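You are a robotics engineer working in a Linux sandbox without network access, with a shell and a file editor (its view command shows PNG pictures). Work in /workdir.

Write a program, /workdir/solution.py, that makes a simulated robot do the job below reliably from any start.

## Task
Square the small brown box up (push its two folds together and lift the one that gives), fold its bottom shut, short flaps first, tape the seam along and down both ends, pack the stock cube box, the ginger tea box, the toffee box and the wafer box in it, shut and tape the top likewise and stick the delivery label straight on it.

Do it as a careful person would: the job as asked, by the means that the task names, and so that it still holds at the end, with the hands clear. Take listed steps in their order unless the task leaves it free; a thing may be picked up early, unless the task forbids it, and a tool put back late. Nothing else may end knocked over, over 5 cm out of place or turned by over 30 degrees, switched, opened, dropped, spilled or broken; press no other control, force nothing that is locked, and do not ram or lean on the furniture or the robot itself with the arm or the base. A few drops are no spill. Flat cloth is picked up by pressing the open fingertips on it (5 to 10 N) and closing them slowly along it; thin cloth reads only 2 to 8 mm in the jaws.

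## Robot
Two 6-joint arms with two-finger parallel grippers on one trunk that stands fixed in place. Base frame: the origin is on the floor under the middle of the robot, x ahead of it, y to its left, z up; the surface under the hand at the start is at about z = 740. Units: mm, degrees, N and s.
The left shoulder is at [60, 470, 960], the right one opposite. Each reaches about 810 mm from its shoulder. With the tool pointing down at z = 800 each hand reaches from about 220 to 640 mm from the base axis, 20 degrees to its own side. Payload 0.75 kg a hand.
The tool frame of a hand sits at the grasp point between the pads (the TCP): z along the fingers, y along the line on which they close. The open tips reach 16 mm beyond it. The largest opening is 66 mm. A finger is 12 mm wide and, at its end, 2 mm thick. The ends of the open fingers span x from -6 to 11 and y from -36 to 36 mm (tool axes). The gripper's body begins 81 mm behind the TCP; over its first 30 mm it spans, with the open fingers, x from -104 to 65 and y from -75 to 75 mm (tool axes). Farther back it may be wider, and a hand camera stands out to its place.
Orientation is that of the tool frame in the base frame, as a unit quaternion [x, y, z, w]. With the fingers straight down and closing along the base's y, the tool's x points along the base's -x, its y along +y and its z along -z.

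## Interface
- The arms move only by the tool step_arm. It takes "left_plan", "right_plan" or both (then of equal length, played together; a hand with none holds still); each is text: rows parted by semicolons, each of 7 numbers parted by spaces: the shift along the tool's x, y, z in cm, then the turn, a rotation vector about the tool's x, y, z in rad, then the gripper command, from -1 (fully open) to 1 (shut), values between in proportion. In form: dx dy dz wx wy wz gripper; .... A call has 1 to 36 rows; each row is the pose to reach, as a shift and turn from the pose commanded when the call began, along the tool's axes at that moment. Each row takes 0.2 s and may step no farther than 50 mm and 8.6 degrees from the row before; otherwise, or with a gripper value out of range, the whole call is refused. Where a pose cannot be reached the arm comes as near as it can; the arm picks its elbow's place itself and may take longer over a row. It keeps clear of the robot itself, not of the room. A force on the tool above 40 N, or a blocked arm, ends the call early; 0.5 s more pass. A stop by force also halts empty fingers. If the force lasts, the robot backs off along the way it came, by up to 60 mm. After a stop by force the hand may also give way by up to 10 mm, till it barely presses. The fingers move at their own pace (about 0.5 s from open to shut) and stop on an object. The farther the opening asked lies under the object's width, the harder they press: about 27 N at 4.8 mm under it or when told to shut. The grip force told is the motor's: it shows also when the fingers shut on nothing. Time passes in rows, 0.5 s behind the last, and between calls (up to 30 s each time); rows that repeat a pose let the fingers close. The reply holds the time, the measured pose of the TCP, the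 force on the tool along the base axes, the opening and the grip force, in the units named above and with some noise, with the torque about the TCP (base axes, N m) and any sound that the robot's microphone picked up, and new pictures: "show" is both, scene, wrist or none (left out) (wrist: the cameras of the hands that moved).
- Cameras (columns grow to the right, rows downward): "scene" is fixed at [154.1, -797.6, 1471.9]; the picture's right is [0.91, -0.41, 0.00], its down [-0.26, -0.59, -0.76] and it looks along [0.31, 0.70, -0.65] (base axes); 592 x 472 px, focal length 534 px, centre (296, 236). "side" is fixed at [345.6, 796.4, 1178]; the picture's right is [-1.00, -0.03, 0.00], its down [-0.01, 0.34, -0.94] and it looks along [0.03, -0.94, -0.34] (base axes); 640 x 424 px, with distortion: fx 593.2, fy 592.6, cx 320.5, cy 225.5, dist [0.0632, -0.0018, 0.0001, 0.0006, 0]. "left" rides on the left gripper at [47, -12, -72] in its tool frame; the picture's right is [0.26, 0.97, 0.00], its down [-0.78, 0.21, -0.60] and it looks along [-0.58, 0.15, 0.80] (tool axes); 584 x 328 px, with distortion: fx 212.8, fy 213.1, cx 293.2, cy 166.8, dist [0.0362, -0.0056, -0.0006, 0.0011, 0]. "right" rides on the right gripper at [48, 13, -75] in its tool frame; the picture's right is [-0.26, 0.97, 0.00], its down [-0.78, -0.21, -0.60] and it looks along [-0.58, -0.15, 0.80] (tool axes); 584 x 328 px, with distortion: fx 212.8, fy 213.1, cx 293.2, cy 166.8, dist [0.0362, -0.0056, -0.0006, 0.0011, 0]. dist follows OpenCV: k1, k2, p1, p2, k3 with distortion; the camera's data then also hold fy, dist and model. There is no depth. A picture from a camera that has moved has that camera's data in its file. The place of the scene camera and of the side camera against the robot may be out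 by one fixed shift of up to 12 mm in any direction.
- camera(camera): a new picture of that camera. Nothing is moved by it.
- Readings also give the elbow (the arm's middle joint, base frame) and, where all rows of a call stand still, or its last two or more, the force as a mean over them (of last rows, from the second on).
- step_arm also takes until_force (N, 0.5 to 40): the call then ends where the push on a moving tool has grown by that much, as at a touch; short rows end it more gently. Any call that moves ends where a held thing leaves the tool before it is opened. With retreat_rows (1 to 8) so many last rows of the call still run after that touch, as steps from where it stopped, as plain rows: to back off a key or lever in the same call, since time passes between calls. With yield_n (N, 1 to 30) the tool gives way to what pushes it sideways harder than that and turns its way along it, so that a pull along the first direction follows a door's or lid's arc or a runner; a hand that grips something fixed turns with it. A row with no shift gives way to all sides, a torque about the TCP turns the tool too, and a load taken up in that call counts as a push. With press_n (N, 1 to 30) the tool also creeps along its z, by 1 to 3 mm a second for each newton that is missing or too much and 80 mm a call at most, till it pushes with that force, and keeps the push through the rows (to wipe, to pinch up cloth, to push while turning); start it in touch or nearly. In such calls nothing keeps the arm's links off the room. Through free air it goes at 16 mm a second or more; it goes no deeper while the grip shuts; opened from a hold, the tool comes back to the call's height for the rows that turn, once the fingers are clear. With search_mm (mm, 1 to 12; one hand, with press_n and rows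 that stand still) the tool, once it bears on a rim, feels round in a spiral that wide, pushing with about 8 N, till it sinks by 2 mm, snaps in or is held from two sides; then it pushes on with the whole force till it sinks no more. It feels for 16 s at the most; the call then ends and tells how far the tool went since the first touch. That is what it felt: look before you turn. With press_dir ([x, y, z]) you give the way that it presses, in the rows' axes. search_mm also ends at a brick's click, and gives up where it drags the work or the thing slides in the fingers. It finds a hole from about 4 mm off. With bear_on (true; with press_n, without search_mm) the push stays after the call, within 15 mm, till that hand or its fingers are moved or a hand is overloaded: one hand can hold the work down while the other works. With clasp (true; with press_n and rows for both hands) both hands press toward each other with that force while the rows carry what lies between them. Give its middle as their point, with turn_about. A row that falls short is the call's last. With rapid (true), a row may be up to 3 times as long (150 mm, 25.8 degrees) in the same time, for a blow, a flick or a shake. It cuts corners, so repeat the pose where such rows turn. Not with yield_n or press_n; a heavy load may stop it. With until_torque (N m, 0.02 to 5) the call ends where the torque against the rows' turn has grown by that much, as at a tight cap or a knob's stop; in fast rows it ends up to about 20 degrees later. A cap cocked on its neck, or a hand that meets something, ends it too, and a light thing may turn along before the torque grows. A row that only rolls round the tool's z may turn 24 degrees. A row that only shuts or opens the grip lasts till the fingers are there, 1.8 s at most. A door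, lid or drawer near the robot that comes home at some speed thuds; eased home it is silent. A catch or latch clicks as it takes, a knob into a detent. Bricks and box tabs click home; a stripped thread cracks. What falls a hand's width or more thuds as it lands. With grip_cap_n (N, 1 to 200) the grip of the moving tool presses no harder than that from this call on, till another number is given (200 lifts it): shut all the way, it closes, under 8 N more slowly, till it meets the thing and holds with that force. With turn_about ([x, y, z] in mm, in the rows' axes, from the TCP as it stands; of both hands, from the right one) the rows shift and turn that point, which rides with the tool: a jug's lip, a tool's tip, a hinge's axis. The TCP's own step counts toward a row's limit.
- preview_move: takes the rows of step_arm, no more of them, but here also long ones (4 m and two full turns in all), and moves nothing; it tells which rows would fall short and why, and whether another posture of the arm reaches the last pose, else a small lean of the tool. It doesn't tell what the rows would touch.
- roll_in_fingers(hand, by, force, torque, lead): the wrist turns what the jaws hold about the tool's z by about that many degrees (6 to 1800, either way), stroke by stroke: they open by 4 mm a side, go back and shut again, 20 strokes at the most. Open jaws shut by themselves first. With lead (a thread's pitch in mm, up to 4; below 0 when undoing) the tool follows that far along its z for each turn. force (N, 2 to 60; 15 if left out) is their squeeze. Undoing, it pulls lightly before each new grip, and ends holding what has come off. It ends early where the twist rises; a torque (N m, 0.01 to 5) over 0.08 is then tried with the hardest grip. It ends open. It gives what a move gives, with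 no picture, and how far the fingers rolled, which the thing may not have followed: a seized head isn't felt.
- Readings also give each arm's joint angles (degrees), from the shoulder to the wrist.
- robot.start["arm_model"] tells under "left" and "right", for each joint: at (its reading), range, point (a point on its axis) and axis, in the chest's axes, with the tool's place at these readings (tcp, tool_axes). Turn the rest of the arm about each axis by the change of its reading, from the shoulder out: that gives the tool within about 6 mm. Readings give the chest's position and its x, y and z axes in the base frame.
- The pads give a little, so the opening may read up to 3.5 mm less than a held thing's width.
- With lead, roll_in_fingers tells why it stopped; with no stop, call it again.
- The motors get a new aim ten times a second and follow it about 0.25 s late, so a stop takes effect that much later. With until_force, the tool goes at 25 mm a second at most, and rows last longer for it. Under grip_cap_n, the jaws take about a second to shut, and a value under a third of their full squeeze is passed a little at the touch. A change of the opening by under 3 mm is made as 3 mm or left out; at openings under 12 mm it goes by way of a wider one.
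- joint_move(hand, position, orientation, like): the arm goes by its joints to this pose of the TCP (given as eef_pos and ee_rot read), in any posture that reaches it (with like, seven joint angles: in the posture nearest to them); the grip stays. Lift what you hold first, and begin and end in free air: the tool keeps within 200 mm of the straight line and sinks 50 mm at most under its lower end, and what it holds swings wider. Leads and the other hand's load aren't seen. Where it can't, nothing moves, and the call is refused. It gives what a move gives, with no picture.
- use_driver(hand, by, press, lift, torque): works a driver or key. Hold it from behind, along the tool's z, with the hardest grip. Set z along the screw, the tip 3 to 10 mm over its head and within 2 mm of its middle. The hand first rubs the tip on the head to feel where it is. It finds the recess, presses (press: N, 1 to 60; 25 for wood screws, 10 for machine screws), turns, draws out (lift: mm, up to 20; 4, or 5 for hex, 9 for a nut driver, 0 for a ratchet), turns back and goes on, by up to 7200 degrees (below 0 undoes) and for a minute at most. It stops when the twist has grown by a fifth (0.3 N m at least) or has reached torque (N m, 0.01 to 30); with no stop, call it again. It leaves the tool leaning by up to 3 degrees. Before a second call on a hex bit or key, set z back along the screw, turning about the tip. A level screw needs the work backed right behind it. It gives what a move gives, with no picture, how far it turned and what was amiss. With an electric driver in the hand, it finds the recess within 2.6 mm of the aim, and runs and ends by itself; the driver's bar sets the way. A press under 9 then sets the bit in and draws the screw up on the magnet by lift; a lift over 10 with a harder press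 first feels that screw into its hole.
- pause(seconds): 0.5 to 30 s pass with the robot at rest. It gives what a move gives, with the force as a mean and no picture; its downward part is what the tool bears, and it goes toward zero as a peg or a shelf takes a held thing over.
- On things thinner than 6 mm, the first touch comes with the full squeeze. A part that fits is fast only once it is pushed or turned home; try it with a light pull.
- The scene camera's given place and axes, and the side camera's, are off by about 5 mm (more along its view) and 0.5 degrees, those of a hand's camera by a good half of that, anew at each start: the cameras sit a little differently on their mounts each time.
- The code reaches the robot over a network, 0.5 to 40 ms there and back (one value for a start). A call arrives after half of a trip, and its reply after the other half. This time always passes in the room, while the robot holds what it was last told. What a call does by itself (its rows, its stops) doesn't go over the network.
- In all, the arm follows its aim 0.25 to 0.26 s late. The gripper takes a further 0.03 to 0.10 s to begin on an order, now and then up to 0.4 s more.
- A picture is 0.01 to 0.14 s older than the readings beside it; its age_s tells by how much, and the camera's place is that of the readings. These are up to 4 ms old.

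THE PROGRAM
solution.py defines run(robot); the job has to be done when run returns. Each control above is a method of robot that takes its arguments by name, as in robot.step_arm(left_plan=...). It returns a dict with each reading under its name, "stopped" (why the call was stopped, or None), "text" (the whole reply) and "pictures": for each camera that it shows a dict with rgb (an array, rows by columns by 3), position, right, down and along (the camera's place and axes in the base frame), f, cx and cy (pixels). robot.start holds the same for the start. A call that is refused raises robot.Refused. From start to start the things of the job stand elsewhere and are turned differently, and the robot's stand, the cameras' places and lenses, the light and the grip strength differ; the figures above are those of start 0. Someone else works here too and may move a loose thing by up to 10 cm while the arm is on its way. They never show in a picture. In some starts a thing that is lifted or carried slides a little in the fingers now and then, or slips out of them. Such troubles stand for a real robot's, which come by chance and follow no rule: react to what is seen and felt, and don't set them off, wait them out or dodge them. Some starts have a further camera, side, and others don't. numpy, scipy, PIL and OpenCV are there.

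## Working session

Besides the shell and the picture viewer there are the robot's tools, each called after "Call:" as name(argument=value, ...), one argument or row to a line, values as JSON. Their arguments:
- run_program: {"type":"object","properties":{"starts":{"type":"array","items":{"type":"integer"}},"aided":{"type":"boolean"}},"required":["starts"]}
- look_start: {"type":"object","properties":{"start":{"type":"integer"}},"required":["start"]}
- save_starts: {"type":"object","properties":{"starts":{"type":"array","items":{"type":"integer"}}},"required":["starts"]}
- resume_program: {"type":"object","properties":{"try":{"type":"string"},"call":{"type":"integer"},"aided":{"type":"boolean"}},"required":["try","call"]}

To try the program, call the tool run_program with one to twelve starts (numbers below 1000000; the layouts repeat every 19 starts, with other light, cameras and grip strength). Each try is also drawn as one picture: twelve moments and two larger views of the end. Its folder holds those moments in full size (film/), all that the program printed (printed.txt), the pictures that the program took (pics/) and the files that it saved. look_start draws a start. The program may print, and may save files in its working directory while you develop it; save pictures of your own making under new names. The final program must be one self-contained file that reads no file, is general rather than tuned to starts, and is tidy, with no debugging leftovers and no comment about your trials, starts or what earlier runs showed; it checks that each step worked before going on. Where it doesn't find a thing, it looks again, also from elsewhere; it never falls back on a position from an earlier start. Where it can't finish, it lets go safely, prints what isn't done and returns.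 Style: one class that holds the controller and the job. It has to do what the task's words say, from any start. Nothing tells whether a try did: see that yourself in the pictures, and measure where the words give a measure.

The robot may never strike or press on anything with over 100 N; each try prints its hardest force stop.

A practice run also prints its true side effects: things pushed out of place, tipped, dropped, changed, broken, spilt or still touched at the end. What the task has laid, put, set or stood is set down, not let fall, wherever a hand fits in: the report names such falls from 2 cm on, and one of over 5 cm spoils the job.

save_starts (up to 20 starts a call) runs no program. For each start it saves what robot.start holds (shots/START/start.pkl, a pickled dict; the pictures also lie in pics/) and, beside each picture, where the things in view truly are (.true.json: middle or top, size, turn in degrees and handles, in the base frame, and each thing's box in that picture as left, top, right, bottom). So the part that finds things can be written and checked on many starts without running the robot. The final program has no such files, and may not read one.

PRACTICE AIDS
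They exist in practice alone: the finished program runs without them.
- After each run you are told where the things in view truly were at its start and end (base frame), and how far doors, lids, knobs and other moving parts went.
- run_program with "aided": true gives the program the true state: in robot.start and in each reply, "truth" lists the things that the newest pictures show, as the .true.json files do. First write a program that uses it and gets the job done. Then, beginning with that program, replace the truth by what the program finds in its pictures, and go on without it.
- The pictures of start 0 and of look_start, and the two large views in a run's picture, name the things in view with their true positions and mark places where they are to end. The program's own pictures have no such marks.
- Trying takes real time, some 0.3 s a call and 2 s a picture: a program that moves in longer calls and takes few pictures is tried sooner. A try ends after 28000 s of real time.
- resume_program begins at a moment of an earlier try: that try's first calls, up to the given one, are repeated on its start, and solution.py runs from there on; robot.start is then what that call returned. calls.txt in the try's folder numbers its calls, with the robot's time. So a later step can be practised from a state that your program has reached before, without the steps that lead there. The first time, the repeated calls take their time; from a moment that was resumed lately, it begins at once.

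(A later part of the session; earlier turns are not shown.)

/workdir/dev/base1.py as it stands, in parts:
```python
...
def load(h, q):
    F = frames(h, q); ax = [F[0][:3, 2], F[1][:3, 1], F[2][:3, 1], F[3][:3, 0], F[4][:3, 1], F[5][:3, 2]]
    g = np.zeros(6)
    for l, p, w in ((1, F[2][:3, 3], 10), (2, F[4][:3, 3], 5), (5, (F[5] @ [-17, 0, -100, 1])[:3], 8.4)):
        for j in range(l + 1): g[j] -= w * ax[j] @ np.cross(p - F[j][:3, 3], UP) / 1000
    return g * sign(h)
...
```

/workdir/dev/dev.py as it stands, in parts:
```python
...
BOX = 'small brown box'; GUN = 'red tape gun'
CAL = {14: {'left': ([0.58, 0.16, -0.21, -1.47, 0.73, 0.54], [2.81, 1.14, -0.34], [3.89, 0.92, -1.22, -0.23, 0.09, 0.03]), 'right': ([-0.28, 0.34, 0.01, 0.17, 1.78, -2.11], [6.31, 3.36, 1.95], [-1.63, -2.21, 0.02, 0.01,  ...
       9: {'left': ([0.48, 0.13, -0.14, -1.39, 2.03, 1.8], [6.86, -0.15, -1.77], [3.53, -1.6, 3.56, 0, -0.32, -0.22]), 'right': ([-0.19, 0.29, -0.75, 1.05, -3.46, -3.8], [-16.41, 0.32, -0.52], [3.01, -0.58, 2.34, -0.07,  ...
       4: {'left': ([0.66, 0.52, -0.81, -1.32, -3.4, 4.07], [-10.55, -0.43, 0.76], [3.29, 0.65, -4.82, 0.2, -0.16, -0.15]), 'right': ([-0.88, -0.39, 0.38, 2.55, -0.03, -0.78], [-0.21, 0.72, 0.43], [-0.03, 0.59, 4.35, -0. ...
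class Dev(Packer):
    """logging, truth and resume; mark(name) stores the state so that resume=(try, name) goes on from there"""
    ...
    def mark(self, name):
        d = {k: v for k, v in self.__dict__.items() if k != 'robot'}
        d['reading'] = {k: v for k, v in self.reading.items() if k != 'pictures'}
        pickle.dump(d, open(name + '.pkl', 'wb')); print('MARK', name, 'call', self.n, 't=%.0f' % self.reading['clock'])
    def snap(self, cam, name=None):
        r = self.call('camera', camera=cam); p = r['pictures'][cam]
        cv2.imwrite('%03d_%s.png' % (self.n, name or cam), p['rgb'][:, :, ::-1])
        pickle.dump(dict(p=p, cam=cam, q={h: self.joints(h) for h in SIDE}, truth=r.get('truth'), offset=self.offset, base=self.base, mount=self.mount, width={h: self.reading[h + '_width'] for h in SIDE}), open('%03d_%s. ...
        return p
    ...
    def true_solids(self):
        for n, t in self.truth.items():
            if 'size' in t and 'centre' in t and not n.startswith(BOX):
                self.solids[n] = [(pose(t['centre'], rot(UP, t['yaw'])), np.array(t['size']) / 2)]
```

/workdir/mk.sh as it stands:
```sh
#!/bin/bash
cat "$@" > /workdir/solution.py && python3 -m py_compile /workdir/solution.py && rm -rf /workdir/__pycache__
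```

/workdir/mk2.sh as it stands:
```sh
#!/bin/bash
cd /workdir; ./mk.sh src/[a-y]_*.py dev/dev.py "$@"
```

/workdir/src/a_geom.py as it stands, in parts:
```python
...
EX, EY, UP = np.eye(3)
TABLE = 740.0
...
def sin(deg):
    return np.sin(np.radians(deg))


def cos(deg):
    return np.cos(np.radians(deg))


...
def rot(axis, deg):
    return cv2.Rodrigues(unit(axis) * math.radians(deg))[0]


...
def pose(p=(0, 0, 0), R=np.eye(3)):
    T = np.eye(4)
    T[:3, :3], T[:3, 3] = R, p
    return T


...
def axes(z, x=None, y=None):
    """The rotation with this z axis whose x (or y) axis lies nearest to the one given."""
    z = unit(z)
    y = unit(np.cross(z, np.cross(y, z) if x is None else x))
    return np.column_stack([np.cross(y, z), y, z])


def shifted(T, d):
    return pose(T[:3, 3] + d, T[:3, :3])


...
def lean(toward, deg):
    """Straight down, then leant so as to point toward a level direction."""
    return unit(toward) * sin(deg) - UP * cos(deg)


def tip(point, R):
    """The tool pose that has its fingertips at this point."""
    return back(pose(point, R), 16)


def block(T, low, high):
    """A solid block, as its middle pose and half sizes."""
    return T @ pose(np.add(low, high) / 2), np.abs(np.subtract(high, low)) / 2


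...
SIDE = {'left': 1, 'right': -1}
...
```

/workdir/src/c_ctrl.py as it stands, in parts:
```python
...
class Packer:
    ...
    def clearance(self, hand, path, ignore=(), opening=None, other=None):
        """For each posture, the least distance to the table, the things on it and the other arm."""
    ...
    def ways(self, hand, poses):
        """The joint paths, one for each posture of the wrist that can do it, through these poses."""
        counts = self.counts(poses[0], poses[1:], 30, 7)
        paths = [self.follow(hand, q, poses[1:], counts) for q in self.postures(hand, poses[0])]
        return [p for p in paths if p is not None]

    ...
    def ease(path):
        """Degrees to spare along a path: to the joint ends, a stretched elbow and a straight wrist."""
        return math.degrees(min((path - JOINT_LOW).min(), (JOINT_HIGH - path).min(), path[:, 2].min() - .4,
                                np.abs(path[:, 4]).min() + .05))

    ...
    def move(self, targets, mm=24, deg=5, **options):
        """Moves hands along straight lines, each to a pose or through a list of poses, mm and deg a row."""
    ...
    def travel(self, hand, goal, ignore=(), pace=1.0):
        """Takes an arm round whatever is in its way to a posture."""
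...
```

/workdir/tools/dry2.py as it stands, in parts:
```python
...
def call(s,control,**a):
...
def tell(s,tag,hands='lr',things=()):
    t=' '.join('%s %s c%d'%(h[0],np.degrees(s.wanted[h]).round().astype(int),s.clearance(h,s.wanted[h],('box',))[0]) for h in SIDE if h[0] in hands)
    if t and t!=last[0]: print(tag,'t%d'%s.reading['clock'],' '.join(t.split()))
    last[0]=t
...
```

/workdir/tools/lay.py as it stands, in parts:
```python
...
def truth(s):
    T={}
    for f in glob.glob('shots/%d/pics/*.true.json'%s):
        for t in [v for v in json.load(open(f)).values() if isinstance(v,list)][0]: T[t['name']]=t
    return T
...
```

Call:
run_program(
  starts=[14],
  aided=true,
)

```text
start 14: the program ran to its end; ended at 88 s after 50 calls; force stops 1, the hardest at 41 N; side effects: none; picture: runs/019_start14/film.png
truly, at the start (base frame, mm): small brown box middle [390.0, -75.0, 742.0], turned -90.0 degrees; stock cube box middle [315.0, 94.0, 755.0], turned -118.0 degrees; small brown box inside top [345.0, -75.0, 818.0], turned -90.0 degrees; ginger tea box middle [398.0, 232.0, 760.0], turned 8.0 degrees; toffee box middle [455.0, 147.0, 756.0], turned -86.0 degrees; wafer box middle [436.0, 321.0, 759.0], turned 7.0 degrees; delivery label middle [545.0, 180.0, 815.0], turned -90.0 degrees; label feeder middle [571.0, 180.0, 777.0], turned -90.0 degrees; small brown box left bottom flap middle [305.0, -40.0, 748.0], turned to 0.0 degrees (shut 90.0, open 0.0); small brown box front bottom flap middle [301.0, -75.0, 742.0], turned to 0.0 degrees (shut 90.0, open 0.0); small brown box left wall middle [390.0, -40.0, 748.0], turned to 2.0 degrees (shut 90.0, open 0.0); small brown box back bottom flap middle [301.0, -225.0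, 751.0], turned to 0.0 degrees (shut 90.0, open 0.0); small brown box back wall middle [390.0, -225.0, 751.0], turned to 178.0 degrees (shut 90.0, open 0.0); small brown box right bottom flap middle [305.0, -260.0, 744.0], turned to -0.0 degrees (shut 90.0, open 0.0); small brown box left top flap middle [475.0, -40.0, 748.0], turned to 0.0 degrees (shut 90.0, open 0.0); small brown box front top flap middle [479.0, -75.0, 742.0], turned to 0.0 degrees (shut 90.0, open 0.0)
truly, at the end (base frame, mm): small brown box middle [420.0, -78.0, 742.0], turned -89.0 degrees; stock cube box middle [315.0, 97.0, 755.0], turned -119.0 degrees; small brown box inside top [375.0, -79.0, 818.0], turned -89.0 degrees; ginger tea box middle [398.0, 232.0, 760.0], turned 8.0 degrees; toffee box middle [455.0, 147.0, 756.0], turned -86.0 degrees; wafer box middle [436.0, 321.0, 759.0], turned 7.0 degrees; delivery label middle [545.0, 180.0, 815.0], turned -90.0 degrees; small brown box back wall middle [423.0, -228.0, 751.0], turned to 178.0 degrees (shut 90.0, open 0.0); small brown box back bottom flap middle [334.0, -229.0, 751.0], turned to 0.0 degrees (shut 90.0, open 0.0); small brown box front bottom flap middle [331.0, -79.0, 742.0], turned to 0.0 degrees (shut 90.0, open 0.0); small brown box right wall middle [423.0, -263.0, 744.0], turned to 2.0 degrees (shut 90.0, open 0.0); small brown box left wall middle [419.0, -43.0, 748.0], turned to 2.0 degrees (shut 90.0, open 0.0); small brown box right bottom flap middle [338.0, -264.0, 744.0], turned to -0.0 degrees (shut 90.0, open 0.0); small brown box left bottom flap middle [334.0, -44.0, 748.0], turned to -0.0 degrees (shut 90.0, open 0.0); small brown box back top flap middle [511.0, -226.0, 751.0], turned to 0.0 degrees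 (shut 90.0, open 0.0); small brown box front top flap middle [509.0, -76.0, 742.0], turned to 0.0 degrees (shut 90.0, open 0.0)
truly, parts that move: small brown box left bottom flap turns from 90 (shut) to 0 (open) degrees: 0 at the start, 0 to 0 on the way, -0 at the end; small brown box front bottom flap turns from 90 (shut) to 0 (open) degrees: 0 at the start, 0 to 0 on the way, 0 at the end; small brown box left wall turns from 90 (shut) to 0 (open) degrees: 2 at the start, 2 to 2 on the way, 2 at the end; small brown box back bottom flap turns from 90 (shut) to 0 (open) degrees: 0 at the start, 0 to 0 on the way, 0 at the end; small brown box back wall turns from 90 (shut) to 0 (open) degrees: 178 at the start, 178 to 178 on the way, 178 at the end; small brown box right bottom flap turns from 90 (shut) to 0 (open) degrees: -0 at the start, -0 to -0 on the way, -0 at the end; small brown box left top flap turns from 90 (shut) to 0 (open) degrees: 0 at the start, 0 to 0 on the way, 0 at the end; small brown box front top flap turns from 90 (shut) to 0 (open) degrees: 0 at the start, 0 to 0 on the way, 0 at the end
table 0 66.0 20 ['Ft -2.1 Fz 1.6 lag -1.1 z 18.2', 'Ft 0.2 Fz -0.2 lag -0.8 z 17.3'] [390.0, -40.0, 748.0]
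table 0 66.0 -14 ['Ft -10.9 Fz 22.9 lag -21.6 z 0.0', 'Ft 12.7 Fz 20.0 lag 24.2 z -1.3'] [390.0, -40.0, 748.0]
  > 13 stopped in row 2 (right hand): the force on the tool passed its limit at 41 N (the readings are from after the stop); the commanded pose is now the measured one
table 25 66.0 -12 ['Ft 0.2 Fz 7.1 lag 0.0 z 3.9', 'Ft 3.2 Fz 8.0 lag 3.1 z 3.4'] [390.0, -40.0, 748.0]
table 25 0 -12 ['Ft -8.4 Fz 10.2 lag -15.7 z 3.5', 'Ft 5.5 Fz 7.0 lag 10.1 z 3.6'] [390.0, -40.0, 748.0]
carton 0 66.0 20 ['Ft -0.1 Fz 1.5 lag -2.2 z 27.0', 'Ft 0.1 Fz 0.1 lag -2.6 z 24.9'] [390.0, -40.0, 748.0]
carton 0 66.0 -14 ['Ft -3.5 Fz 9.8 lag -9.3 z 2.1', 'Ft 4.7 Fz 10.6 lag 7.1 z 0.9'] [404.0, -46.0, 748.0]
carton 25 66.0 -12 ['Ft -5.0 Fz 10.2 lag -9.5 z 4.9', 'Ft 3.5 Fz 8.6 lag 1.9 z 4.9'] [418.0, -47.0, 748.0]
carton -25 66.0 -12 ['Ft -4.7 Fz 9.4 lag -11.5 z 2.5', 'Ft 2.1 Fz 3.5 lag -0.2 z 1.5'] [419.0, -48.0, 748.0]
carton 25 0 -12 ['Ft -4.6 Fz 10.5 lag -8.4 z 5.1', 'Ft 3.0 Fz 7.4 lag 2.5 z 4.8'] [430.0, -53.0, 748.0]
```

```bash
cd /workdir && ls runs/018_start14/film | head -30; python3 - <<'EOF'
import cv2,numpy as np
R='/workdir/runs/018_start14/'
o=[cv2.resize((255*(cv2.imread(R+f+'_scene.png')[140:380,160:400]/255.)**.7).astype(np.uint8),None,fx=2.1,fy=2.1,interpolation=cv2.INTER_CUBIC) for f in ('046','048','054')]
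cv2.imwrite('/workdir/view/a.png',np.hstack(o))
EOF
head -12 runs/018_start14/printed.txt | cut -c1-200
```

```text
00_73s.png
01_78s.png
02_92s.png
03_100s.png
04_109s.png
05_112s.png
06_114s.png
07_116s.png
08_117s.png
09_119s.png
10_133s.png
11_137s.png
   walls [[398.0, 31.0, 820.0], [390.0, -193.0, 819.0], [395.0, -91.0, 895.0]]
[393.9 -81.6 818.5] -91.89464974970959
44 gap 4 t=112 | L [398 54 826] e[-1 2 1] F[-2 2 3] w65.6 | R [ 389 -215 826] e[-1 1 0] F[-3 -1 2] w65.9 | bbf -1 fbf -3 ftf 1 lbf 38 lw 82
   walls [[398.0, 31.0, 820.0], [390.0, -193.0, 819.0], [395.0, -91.0, 895.0]]
46 gap -4 t=114 | L [399 48 826] e[1 3 1] F[-4 8 2] w65.6 | R [ 391 -209 826] e[ 1 -2 1] F[-2 -5 2] w65.9 | bbf -1 fbf -4 ftf 1 lbf 38 lw 81
   walls [[397.0, 29.0, 820.0], [391.0, -194.0, 821.0], [396.0, -94.0, 897.0]]
48 gap -10 t=114 | L [402 44 825] e[ 4 5 -1] F[-3 9 2] w65.6 | R [ 391 -205 826] e[ 1 -3 0] F[-4 -7 3] w65.9 | bbf -1 fbf -12 ftf 1 lbf 38 lw 72
   walls [[400.0, 24.0, 825.0], [398.0, -195.0, 868.0], [404.0, -94.0, 922.0]]
50 gap -16 t=116 | L [397 34 825] e[0 2 0] F[-3 4 2] w65.6 | R [ 390 -196 826] e[-1 -1 1] F[-4 -3 2] w65.9 | bbf -1 fbf -11 ftf 1 lbf 22 lw 57
   walls [[400.0, 15.0, 821.0], [400.0, -199.0, 884.0], [404.0, -112.0, 927.0]]
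52 lift t=117 | L [398 34 844] e[ 0 1 -1] F[ 3 -1 -3] w65.6 | R [ 389 -196 842] e[-1 0 -3] F[ 4 -1 -3] w65.9 | bbf -1 fbf -11 ftf 1 lbf 22 lw 57
   walls [[400.0, 19.0, 821.0], [400.0, -195.0, 885.0], [404.0, -107.0, 927.0]]
```

View /workdir/view/a.png

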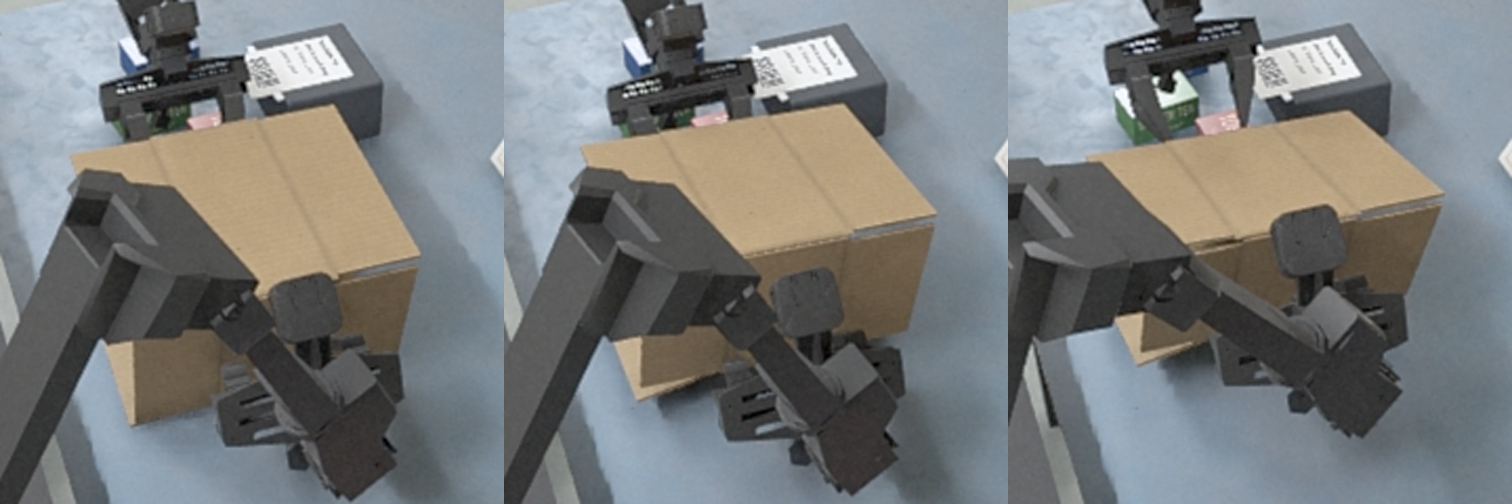

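```bash
cd /workdir && cat > exp/e11.py <<'EOF'
def run(robot):
    b = Dev(robot, 14, ('017_start14', 'near'))
    def w():
        print('   walls', [np.array(b.truth[BOX + n]['centre'], int) for n in (' left wall', ' right wall')])
    T0 = pose([394, -81, 819.5], rot(UP, -92) @ rot(EY, 8)) @ pose([0, 0, 35]); T0[1, 3] = -86
    def C(T, h, gap, beta):
        s = SIDE[h]
        return T @ tip([-s * (112.5 + gap + 6 * abs(sin(beta))), 0, 0], axes([s * cos(beta), 0, -sin(beta)], x=[0, 0, -1]))
    both = lambda *a: {h: C(a[0], h, *a[1:]) for h in SIDE}
    b.move(both(T0, 20, 14))
    for g in (2, -4, -10, -16):
        b.move(both(T0, g, 14), mm=3); b.snap('scene'); b.tell('gap %d' % g); w()
    for z in (20, 60):
        b.move(both(shifted(T0, z * UP), -16, 14), mm=6); b.snap('scene'); b.tell('lift'); w()
    b.call('pause', seconds=5); b.snap('scene'); b.tell('wait'); w(); b.mark('lifted')
EOF
./mk2.sh exp/e11.py && python3 tools/dry2.py 14 | grep -v walls | head -4
```

```text
gap 2 t113 l [ 35 34 104 101 51 -135] c70 r [ 10 40 124 99 79 -163] c28
gap -4 t114 l [ 35 35 103 101 50 -135] c71 r [ 11 40 124 100 79 -162] c30
gap -10 t114 l [ 36 35 102 101 50 -134] c71 r [ 12 40 123 101 79 -162] c33
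gap -16 t115 l [ 37 36 101 102 49 -134] c72 r [ 13 40 123 102 78 -162] c36
```

Call:
resume_program(
  try="017_start14",
  call=40,
  aided=true,
)

```text
start 14: the program ran to its end; ended at 125 s after 15 calls; force stops 0; side effects: order carton right is still touched; picture: runs/020_start14/film.png
truly, at the start (base frame, mm): small brown box middle [390.0, -75.0, 742.0], turned -90.0 degrees; stock cube box middle [315.0, 94.0, 755.0], turned -118.0 degrees; small brown box inside top [345.0, -75.0, 818.0], turned -90.0 degrees; ginger tea box middle [398.0, 232.0, 760.0], turned 8.0 degrees; toffee box middle [455.0, 147.0, 756.0], turned -86.0 degrees; wafer box middle [436.0, 321.0, 759.0], turned 7.0 degrees; delivery label middle [545.0, 180.0, 815.0], turned -90.0 degrees; label feeder middle [571.0, 180.0, 777.0], turned -90.0 degrees; small brown box left bottom flap middle [305.0, -40.0, 748.0], turned to 0.0 degrees (shut 90.0, open 0.0); small brown box front bottom flap middle [301.0, -75.0, 742.0], turned to 0.0 degrees (shut 90.0, open 0.0); small brown box left wall middle [390.0, -40.0, 748.0], turned to 2.0 degrees (shut 90.0, open 0.0); small brown box back bottom flap middle [301.0, -225.0, 751.0], turned to 0.0 degrees (shut 90.0, open 0.0); small brown box back wall middle [390.0, -225.0, 751.0], turned to 178.0 degrees (shut 90.0, open 0.0); small brown box right bottom flap middle [305.0, -260.0, 744.0], turned to -0.0 degrees (shut 90.0, open 0.0); small brown box left top flap middle [475.0, -40.0, 748.0], turned to 0.0 degrees (shut 90.0, open 0.0); small brown box front top flap middle [479.0, -75.0, 742.0], turned to 0.0 degrees (shut 90.0, open 0.0)
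truly, at the end (base frame, mm): small brown box middle [386.0, -27.0, 762.0], turned -90.0 degrees; stock cube box middle [313.0, 123.0, 755.0], turned -118.0 degrees; small brown box inside top [345.0, -16.0, 840.0], turned -90.0 degrees; ginger tea box middle [398.0, 232.0, 760.0], turned 8.0 degrees; toffee box middle [455.0, 147.0, 756.0], turned -86.0 degrees; wafer box middle [436.0, 321.0, 759.0], turned 7.0 degrees; delivery label middle [545.0, 180.0, 815.0], turned -90.0 degrees; small brown box right wall middle [390.0, -164.0, 850.0], turned to 60.8 degrees (shut 90.0, open 0.0); small brown box right bottom flap middle [305.0, -163.0, 854.0], turned to -0.0 degrees (shut 90.0, open 0.0); small brown box back wall middle [393.0, -79.0, 906.0], turned to 119.2 degrees (shut 90.0, open 0.0); small brown box right top flap middle [475.0, -164.0, 846.0], turned to -0.0 degrees (shut 90.0, open 0.0); small brown box left wall middle [389.0, 57.0, 818.0], turned to 60.8 degrees (shut 90.0, open 0.0); small brown box back top flap middle [482.0, -79.0, 902.0], turned to 0.0 degrees (shut 90.0, open 0.0); small brown box back bottom flap middle [304.0, -79.0, 911.0], turned to -1.1 degrees (shut 90.0, open 0.0); small brown box left top flap middle [474.0, 57.0, 814.0], turned to 0.0 degrees (shut 90.0, open 0.0); small brown box left bottom flap middle [306.0, 46.0, 818.0], turned to 18.9 degrees (shut 90.0, open 0.0)
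truly, parts that move: small brown box left bottom flap turns from 90 (shut) to 0 (open) degrees: 0 at the start, 0 to 38.4 on the way, 18.9 at the end; small brown box front bottom flap turns from 90 (shut) to 0 (open) degrees: 0 at the start, -2.7 to 0 on the way, -2.7 at the end; small brown box left wall turns from 90 (shut) to 0 (open) degrees: 2 at the start, 2 to 82.5 on the way, 60.8 at the end; small brown box back bottom flap turns from 90 (shut) to 0 (open) degrees: 0 at the start, -1.3 to 0 on the way, -1.1 at the end; small brown box back wall turns from 90 (shut) to 0 (open) degrees: 178 at the start, 97.4 to 178 on the way, 119.2 at the end; small brown box right bottom flap turns from 90 (shut) to 0 (open) degrees: -0 at the start, -0 to -0 on the way, -0 at the end; small brown box left top flap turns from 90 (shut) to 0 (open) degrees: 0 at the start, 0 to 0 on the way, 0 at the end; small brown box front top flap turns from 90 (shut) to 0 (open) degrees: 0 at the start, 0 to 4.3 on the way, 4.3 at the end
43 gap 2 t=113 | L [398 44 877] e[-1 1 1] F[-3 2 2] w65.6 | R [ 388 -216 840] e[-1 1 0] F[-2 -1 -3] w65.9 | bbf -1 fbf -3 lbf 38 lw 82
   walls [array([398,  31, 820]), array([ 390, -193,  819])]
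45 gap -4 t=114 | L [400 41 876] e[2 3 1] F[-4 8 1] w65.6 | R [ 390 -213 840] e[ 0 -2 -1] F[-1 -5 -2] w65.9 | bbf -1 ftf 1 lbf 38 lw 80
   walls [array([398,  30, 820]), array([ 392, -193,  819])]
47 gap -10 t=115 | L [404 39 875] e[6 7 0] F[-3 15 4] w65.6 | R [ 392 -212 840] e[ 3 -7 -1] F[ -3 -15 -1] w65.9 | bbf -1 ftf 3 lbf 38 lw 75
   walls [array([400,  33, 821]), array([ 394, -190,  820])]
49 gap -16 t=116 | L [409 37 878] e[11 11 4] F[-3 20 7] w65.6 | R [ 395 -211 840] e[ 5 -13 -2] F[ -1 -21 -2] w65.9 | bbf -1 ftf 4 lbf 38 lw 71
   walls [array([401,  35, 820]), array([ 396, -188,  819])]
51 lift t=118 | L [399 30 891] e[ 1 4 -3] F[-1 5 -2] w65.6 | R [ 391 -202 860] e[ 2 -3 -2] F[ 2 -3 -4] w65.9 | bbf -1 lbf 21 lw 54
   walls [array([392,  47, 818]), array([ 393, -175,  841])]
53 lift t=120 | L [397 25 931] e[-1 -1 -2] F[ 0 0 -2] w65.6 | R [ 390 -199 901] e[ 0 -1 -1] F[ 3 1 -4] w65.9 | bbf -1 lbf 19 lw 61
   walls [array([389,  57, 818]), array([ 390, -164,  850])]
55 wait t=125 | L [397 25 932] e[-1 -1 -2] F[-1 2 -2] w65.6 | R [ 390 -199 901] e[ 0 -1 -1] F[ 3 0 -4] w65.9 | bbf -1 lbf 19 lw 61
   walls [array([389,  57, 818]), array([ 390, -164,  850])]
MARK lifted call 55 t=125
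```

```bash
cd /workdir && python3 - <<'EOF'
s=open('exp/e11.py').read()
s=s.replace("rot(UP, -92) @ rot(EY, 8)) @ pose([0, 0, 35])","rot(UP, -92)) @ pose([0, 0, 20])")
s=s.replace("        s = SIDE[h]\n","        s = SIDE[h]; beta = 15 if s > 0 else 3\n").replace("abs(sin(beta))), 0, 0]","abs(sin(beta))), 0, -15 * s]")
open('exp/e11.py','w').write(s)
EOF
./mk2.sh exp/e11.py && python3 tools/dry2.py 14 | grep -v walls | head -2
```

```text
gap 2 t112 l [ 34 44 103 111 60 -149] c19 r [ 9 39 124 100 82 -162] c33
gap -4 t113 l [ 34 44 102 112 59 -148] c21 r [ 10 40 124 101 82 -162] c34
```

Call:
resume_program(
  try="017_start14",
  call=40,
  aided=true,
)

```text
start 14: the program ran to its end; ended at 125 s after 15 calls; force stops 0; side effects: order carton right is still touched; order carton left is still touched; picture: runs/021_start14/film.png
truly, at the start (base frame, mm): small brown box middle [390.0, -75.0, 742.0], turned -90.0 degrees; stock cube box middle [315.0, 94.0, 755.0], turned -118.0 degrees; small brown box inside top [345.0, -75.0, 818.0], turned -90.0 degrees; ginger tea box middle [398.0, 232.0, 760.0], turned 8.0 degrees; toffee box middle [455.0, 147.0, 756.0], turned -86.0 degrees; wafer box middle [436.0, 321.0, 759.0], turned 7.0 degrees; delivery label middle [545.0, 180.0, 815.0], turned -90.0 degrees; label feeder middle [571.0, 180.0, 777.0], turned -90.0 degrees; small brown box left bottom flap middle [305.0, -40.0, 748.0], turned to 0.0 degrees (shut 90.0, open 0.0); small brown box front bottom flap middle [301.0, -75.0, 742.0], turned to 0.0 degrees (shut 90.0, open 0.0); small brown box left wall middle [390.0, -40.0, 748.0], turned to 2.0 degrees (shut 90.0, open 0.0); small brown box back bottom flap middle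 [301.0, -225.0, 751.0], turned to 0.0 degrees (shut 90.0, open 0.0); small brown box back wall middle [390.0, -225.0, 751.0], turned to 178.0 degrees (shut 90.0, open 0.0); small brown box right bottom flap middle [305.0, -260.0, 744.0], turned to -0.0 degrees (shut 90.0, open 0.0); small brown box left top flap middle [475.0, -40.0, 748.0], turned to 0.0 degrees (shut 90.0, open 0.0); small brown box front top flap middle [479.0, -75.0, 742.0], turned to 0.0 degrees (shut 90.0, open 0.0)
truly, at the end (base frame, mm): small brown box middle [403.0, -115.0, 798.0], turned -92.0 degrees; stock cube box middle [315.0, 94.0, 755.0], turned -118.0 degrees; toffee box middle [455.0, 147.0, 756.0], turned -86.0 degrees; wafer box middle [436.0, 321.0, 759.0], turned 7.0 degrees; delivery label middle [545.0, 180.0, 815.0], turned -90.0 degrees; small brown box left wall middle [408.0, 20.0, 863.0], turned to 104.1 degrees (shut 90.0, open 0.0); small brown box right wall middle [399.0, -202.0, 880.0], turned to 104.1 degrees (shut 90.0, open 0.0); small brown box left bottom flap middle [330.0, 2.0, 870.0], turned to 37.0 degrees (shut 90.0, open 0.0); small brown box left top flap middle [493.0, 17.0, 863.0], turned to 0.0 degrees (shut 90.0, open 0.0); small brown box right bottom flap middle [314.0, -199.0, 879.0], turned to -0.0 degrees (shut 90.0, open 0.0); small brown box right top flap middle [484.0, -206.0, 880.0], turned to -0.0 degrees (shut 90.0, open 0.0); small brown box back wall middle [404.0, -67.0, 944.0], turned to 75.9 degrees (shut 90.0, open 0.0); small brown box back top flap middle [493.0, -71.0, 945.0], turned to 0.0 degrees (shut 90.0, open 0.0); small brown box back bottom flap middle [316.0, -63.0, 949.0], turned to -8.2 degrees (shut 90.0, open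 0.0); small brown box front bottom flap middle [314.0, -111.0, 798.0], turned to -0.0 degrees (shut 90.0, open 0.0); small brown box front top flap middle [492.0, -118.0, 800.0], turned to 1.3 degrees (shut 90.0, open 0.0)
truly, parts that move: small brown box left bottom flap turns from 90 (shut) to 0 (open) degrees: 0 at the start, 0 to 37.8 on the way, 37 at the end; small brown box front bottom flap turns from 90 (shut) to 0 (open) degrees: 0 at the start, -2.7 to 0 on the way, -0 at the end; small brown box left wall turns from 90 (shut) to 0 (open) degrees: 2 at the start, 2 to 104.1 on the way, 104.1 at the end; small brown box back bottom flap turns from 90 (shut) to 0 (open) degrees: 0 at the start, -8.2 to 0 on the way, -8.2 at the end; small brown box back wall turns from 90 (shut) to 0 (open) degrees: 178 at the start, 75.9 to 178 on the way, 75.9 at the end; small brown box right bottom flap turns from 90 (shut) to 0 (open) degrees: -0 at the start, -0 to -0 on the way, -0 at the end; small brown box left top flap turns from 90 (shut) to 0 (open) degrees: 0 at the start, 0 to 0 on the way, 0 at the end; small brown box front top flap turns from 90 (shut) to 0 (open) degrees: 0 at the start, 0 to 1.3 on the way, 1.3 at the end
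43 gap 2 t=113 | L [399 48 830] e[0 3 1] F[-3 2 3] w65.6 | R [ 389 -216 856] e[-1 1 1] F[-3 -2 2] w65.9 | bbf -1 ftf 1 lbf 38 lw 81
   walls [array([398,  29, 820]), array([ 391, -194,  819])]
45 gap -4 t=114 | L [402 46 827] e[ 4 7 -1] F[-4 12 2] w65.9 | R [ 392 -214 856] e[ 2 -4 1] F[-2 -8 3] w65.9 | bbf -1 ftf 1 lbf 38 lw 86
   walls [array([402,  28, 819]), array([ 395, -196,  820])]
47 gap -10 t=115 | L [406 44 827] e[ 8 11 -1] F[-3 19 4] w65.6 | R [ 393 -212 856] e[ 3 -7 1] F[ -4 -16 5] w65.9 | bbf -1 ftf 1 lbf 38 lw 96
   walls [array([406,  24, 818]), array([ 397, -200,  820])]
49 gap -16 t=116 | L [410 43 824] e[12 16 -4] F[-4 25 5] w65.6 | R [ 396 -211 856] e[ 6 -12 1] F[ -5 -22 4] w65.9 | bbf -7 lbf 38 lw 103
   walls [array([410,  21, 816]), array([ 399, -202,  820])]
51 lift t=118 | L [407 43 831] e[ 9 16 -17] F[ 5 15 -8] w65.6 | R [ 396 -209 875] e[ 6 -10 0] F[ 3 -17 -1] w65.9 | bbf -7 lbf 38 lw 103
   walls [array([407,  22, 822]), array([ 399, -201,  839])]
53 lift t=120 | L [409 43 871] e[ 11 16 -18] F[ 6 15 -8] w65.6 | R [ 396 -209 915] e[ 6 -10 0] F[ 2 -18 0] w65.9 | bbf -8 ftf 1 lbf 38 lw 104
   walls [array([408,  21, 862]), array([ 399, -202,  880])]
55 wait t=125 | L [410 43 871] e[ 12 16 -17] F[ 6 16 -7] w65.6 | R [ 396 -209 915] e[ 6 -10 0] F[ 2 -18 -1] w65.9 | bbf -8 ftf 1 lbf 37 lw 104
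   walls [array([408,  20, 863]), array([ 399, -202,  880])]
MARK lifted call 55 t=125
```

```bash
cd /workdir
cat >> dev/dev.py <<'EOF'
    def gun_solids(self, start):
        g = {4: (417, -492, 0), 9: (566, -408, 18), 14: (414, -486, 10)}[start]; G = pose([g[0], g[1], 769], rot(UP, g[2]))
        self.solids[GUN] = [block(G, [-154, -30, -29], [-20, -6, 16]), block(G, [80, -62, -29], [154, 10, 27])] + [block(G @ pose([35, 11, 0], rot(UP, a)), [-50, -27, -29], [50, 27, 29]) for a in (0, 60, 120)]
        return G
EOF
cat > exp/e13.py <<'EOF'
def which(robot):
    for s in CAL:
        if np.allclose(pickle.load(open('/workdir/shots/%d/start.pkl' % s, 'rb'))['left_eef_pos'], robot.start['left_eef_pos'], atol=2): return s
def run(robot):
    s = which(robot); b = Dev(robot, s)
    for f in glob.glob('/workdir/shots/%d/pics/*.true.json' % s):
        for t in [v for v in json.load(open(f)).values() if isinstance(v, list)][0]: b.truth[t['name']] = dict(t, n=0)
    b.true_solids(); b.gun_solids(s)
    t = b.truth[BOX]; F = pose([*t['centre'][:2], TABLE], rot(UP, t['yaw'])) @ pose([-110, 0, 0])
    b.solids['box'] = [block(F, [0, -127, 0], [370, 127, 13])]
    tilt = {14: 3, 9: 5, 4: 7}[s]
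    L = lambda x, z, y, lam, side: F @ tip([x, y, z], axes(lean(EX, lam), x=side * EY)) @ pose([-2.5, 0, 0])
    R = lambda x, z, y, side: F @ tip([x, y, z], axes(lean(-EX, tilt), y=side * EX)) @ pose([-2.5, -33 * side, 0])
    def best(h, cands, script):
        out = []
        for c in cands:
            for p in b.ways(h, script(*c)): out.append((min(b.clearance(h, p, ('box', 'table', 'arm')).min(), 12) + min(b.ease(p), 12) - abs(c[0]) / 50, c, p))
        sc, c, p = max(out, key=lambda o: o[0]); print(h, c, round(sc)); return c, p
    b.opening['left'] = 0
    cl, pl = best('left', itertools.product((-30, 0, 30), (30, 38, 45), (1, -1)), lambda *c: [L(-10, 40, *c), L(-10, 1, *c), L(10, 1, *c)])
    cr, pr = best('right', itertools.product((-35, 0, 35), (1, -1)), lambda *c: [R(378, 60, *c), R(378, 8, *c), R(330, 110, *c), R(220, 150, *c), R(110, 110, *c)])
    b.travel('left', pl[0]); b.travel('right', pr[0])
    z0 = 12.2 - 66 * sin(tilt)
    b.move({'left': L(-10, -1, *cl), 'right': R(378, z0 - 1, *cr)}, mm=8); b.snap('scene'); b.tell('down')
    b.move({'left': L(10, -1, *cl), 'right': R(360, z0 - 1, *cr)}, mm=3); b.tell('push')
    for a in (6, 12, 20, 30, 45, 60):
        k = 10 if a < 25 else 7
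        b.move({'right': R(220 + 150 * cos(a) - k, 3.5 + 150 * sin(a) - 4 * sin(a), *cr)}, mm=4 if a < 25 else 8); b.tell('arc %d' % a)
        if a == 30 and b.truth[BOX + ' left wall']['now'] < 10: return
    A = lambda a: R(220 + 150 * cos(a) - 3, 3.5 + 150 * sin(a) - 8, *cr)
    b.move({'right': A(72)}, mm=8); b.move({'left': L(-10, 3, *cl)}, mm=8); b.move({'left': [L(-20, 60, *cl), L(-170, 150, *cl)]}); b.tell('left off'); b.mark('half')
    b.move({'right': [A(a) for a in range(80, 131, 10)]}, mm=8); b.snap('scene'); b.tell('over', 'r'); b.mark('over')
    b.move({'right': [R(220 + 150 * cos(a), 3.5 + 150 * sin(a), *cr) for a in range(125, 89, -7)] + [R(245, 160, *cr), R(270, 190, *cr)]}, mm=8); b.snap('scene'); b.tell('free', 'r'); b.mark('free')
EOF
./mk2.sh exp/e13.py && for s in 14 9 4; do python3 tools/dry2.py $s | head -3; done
```

```text
left (0, 30, 1) 24
right (0, 1) 24
down t15 l [ 44 42 94 -133 -31 7] c-2 r [ 25 24 120 5 32 -158] c7
left (-30, 30, 1) 8
right (0, -1) 24
down t11 l [ 51 41 95 -136 -26 19] c-5 r [ 16 31 108 6 45 8] c5
left (-30, 30, 1) 23
right (-35, -1) 16
down t11 l [ 51 49 79 35 35 -156] c-2 r [ 10 22 127 11 31 -4] c2
```

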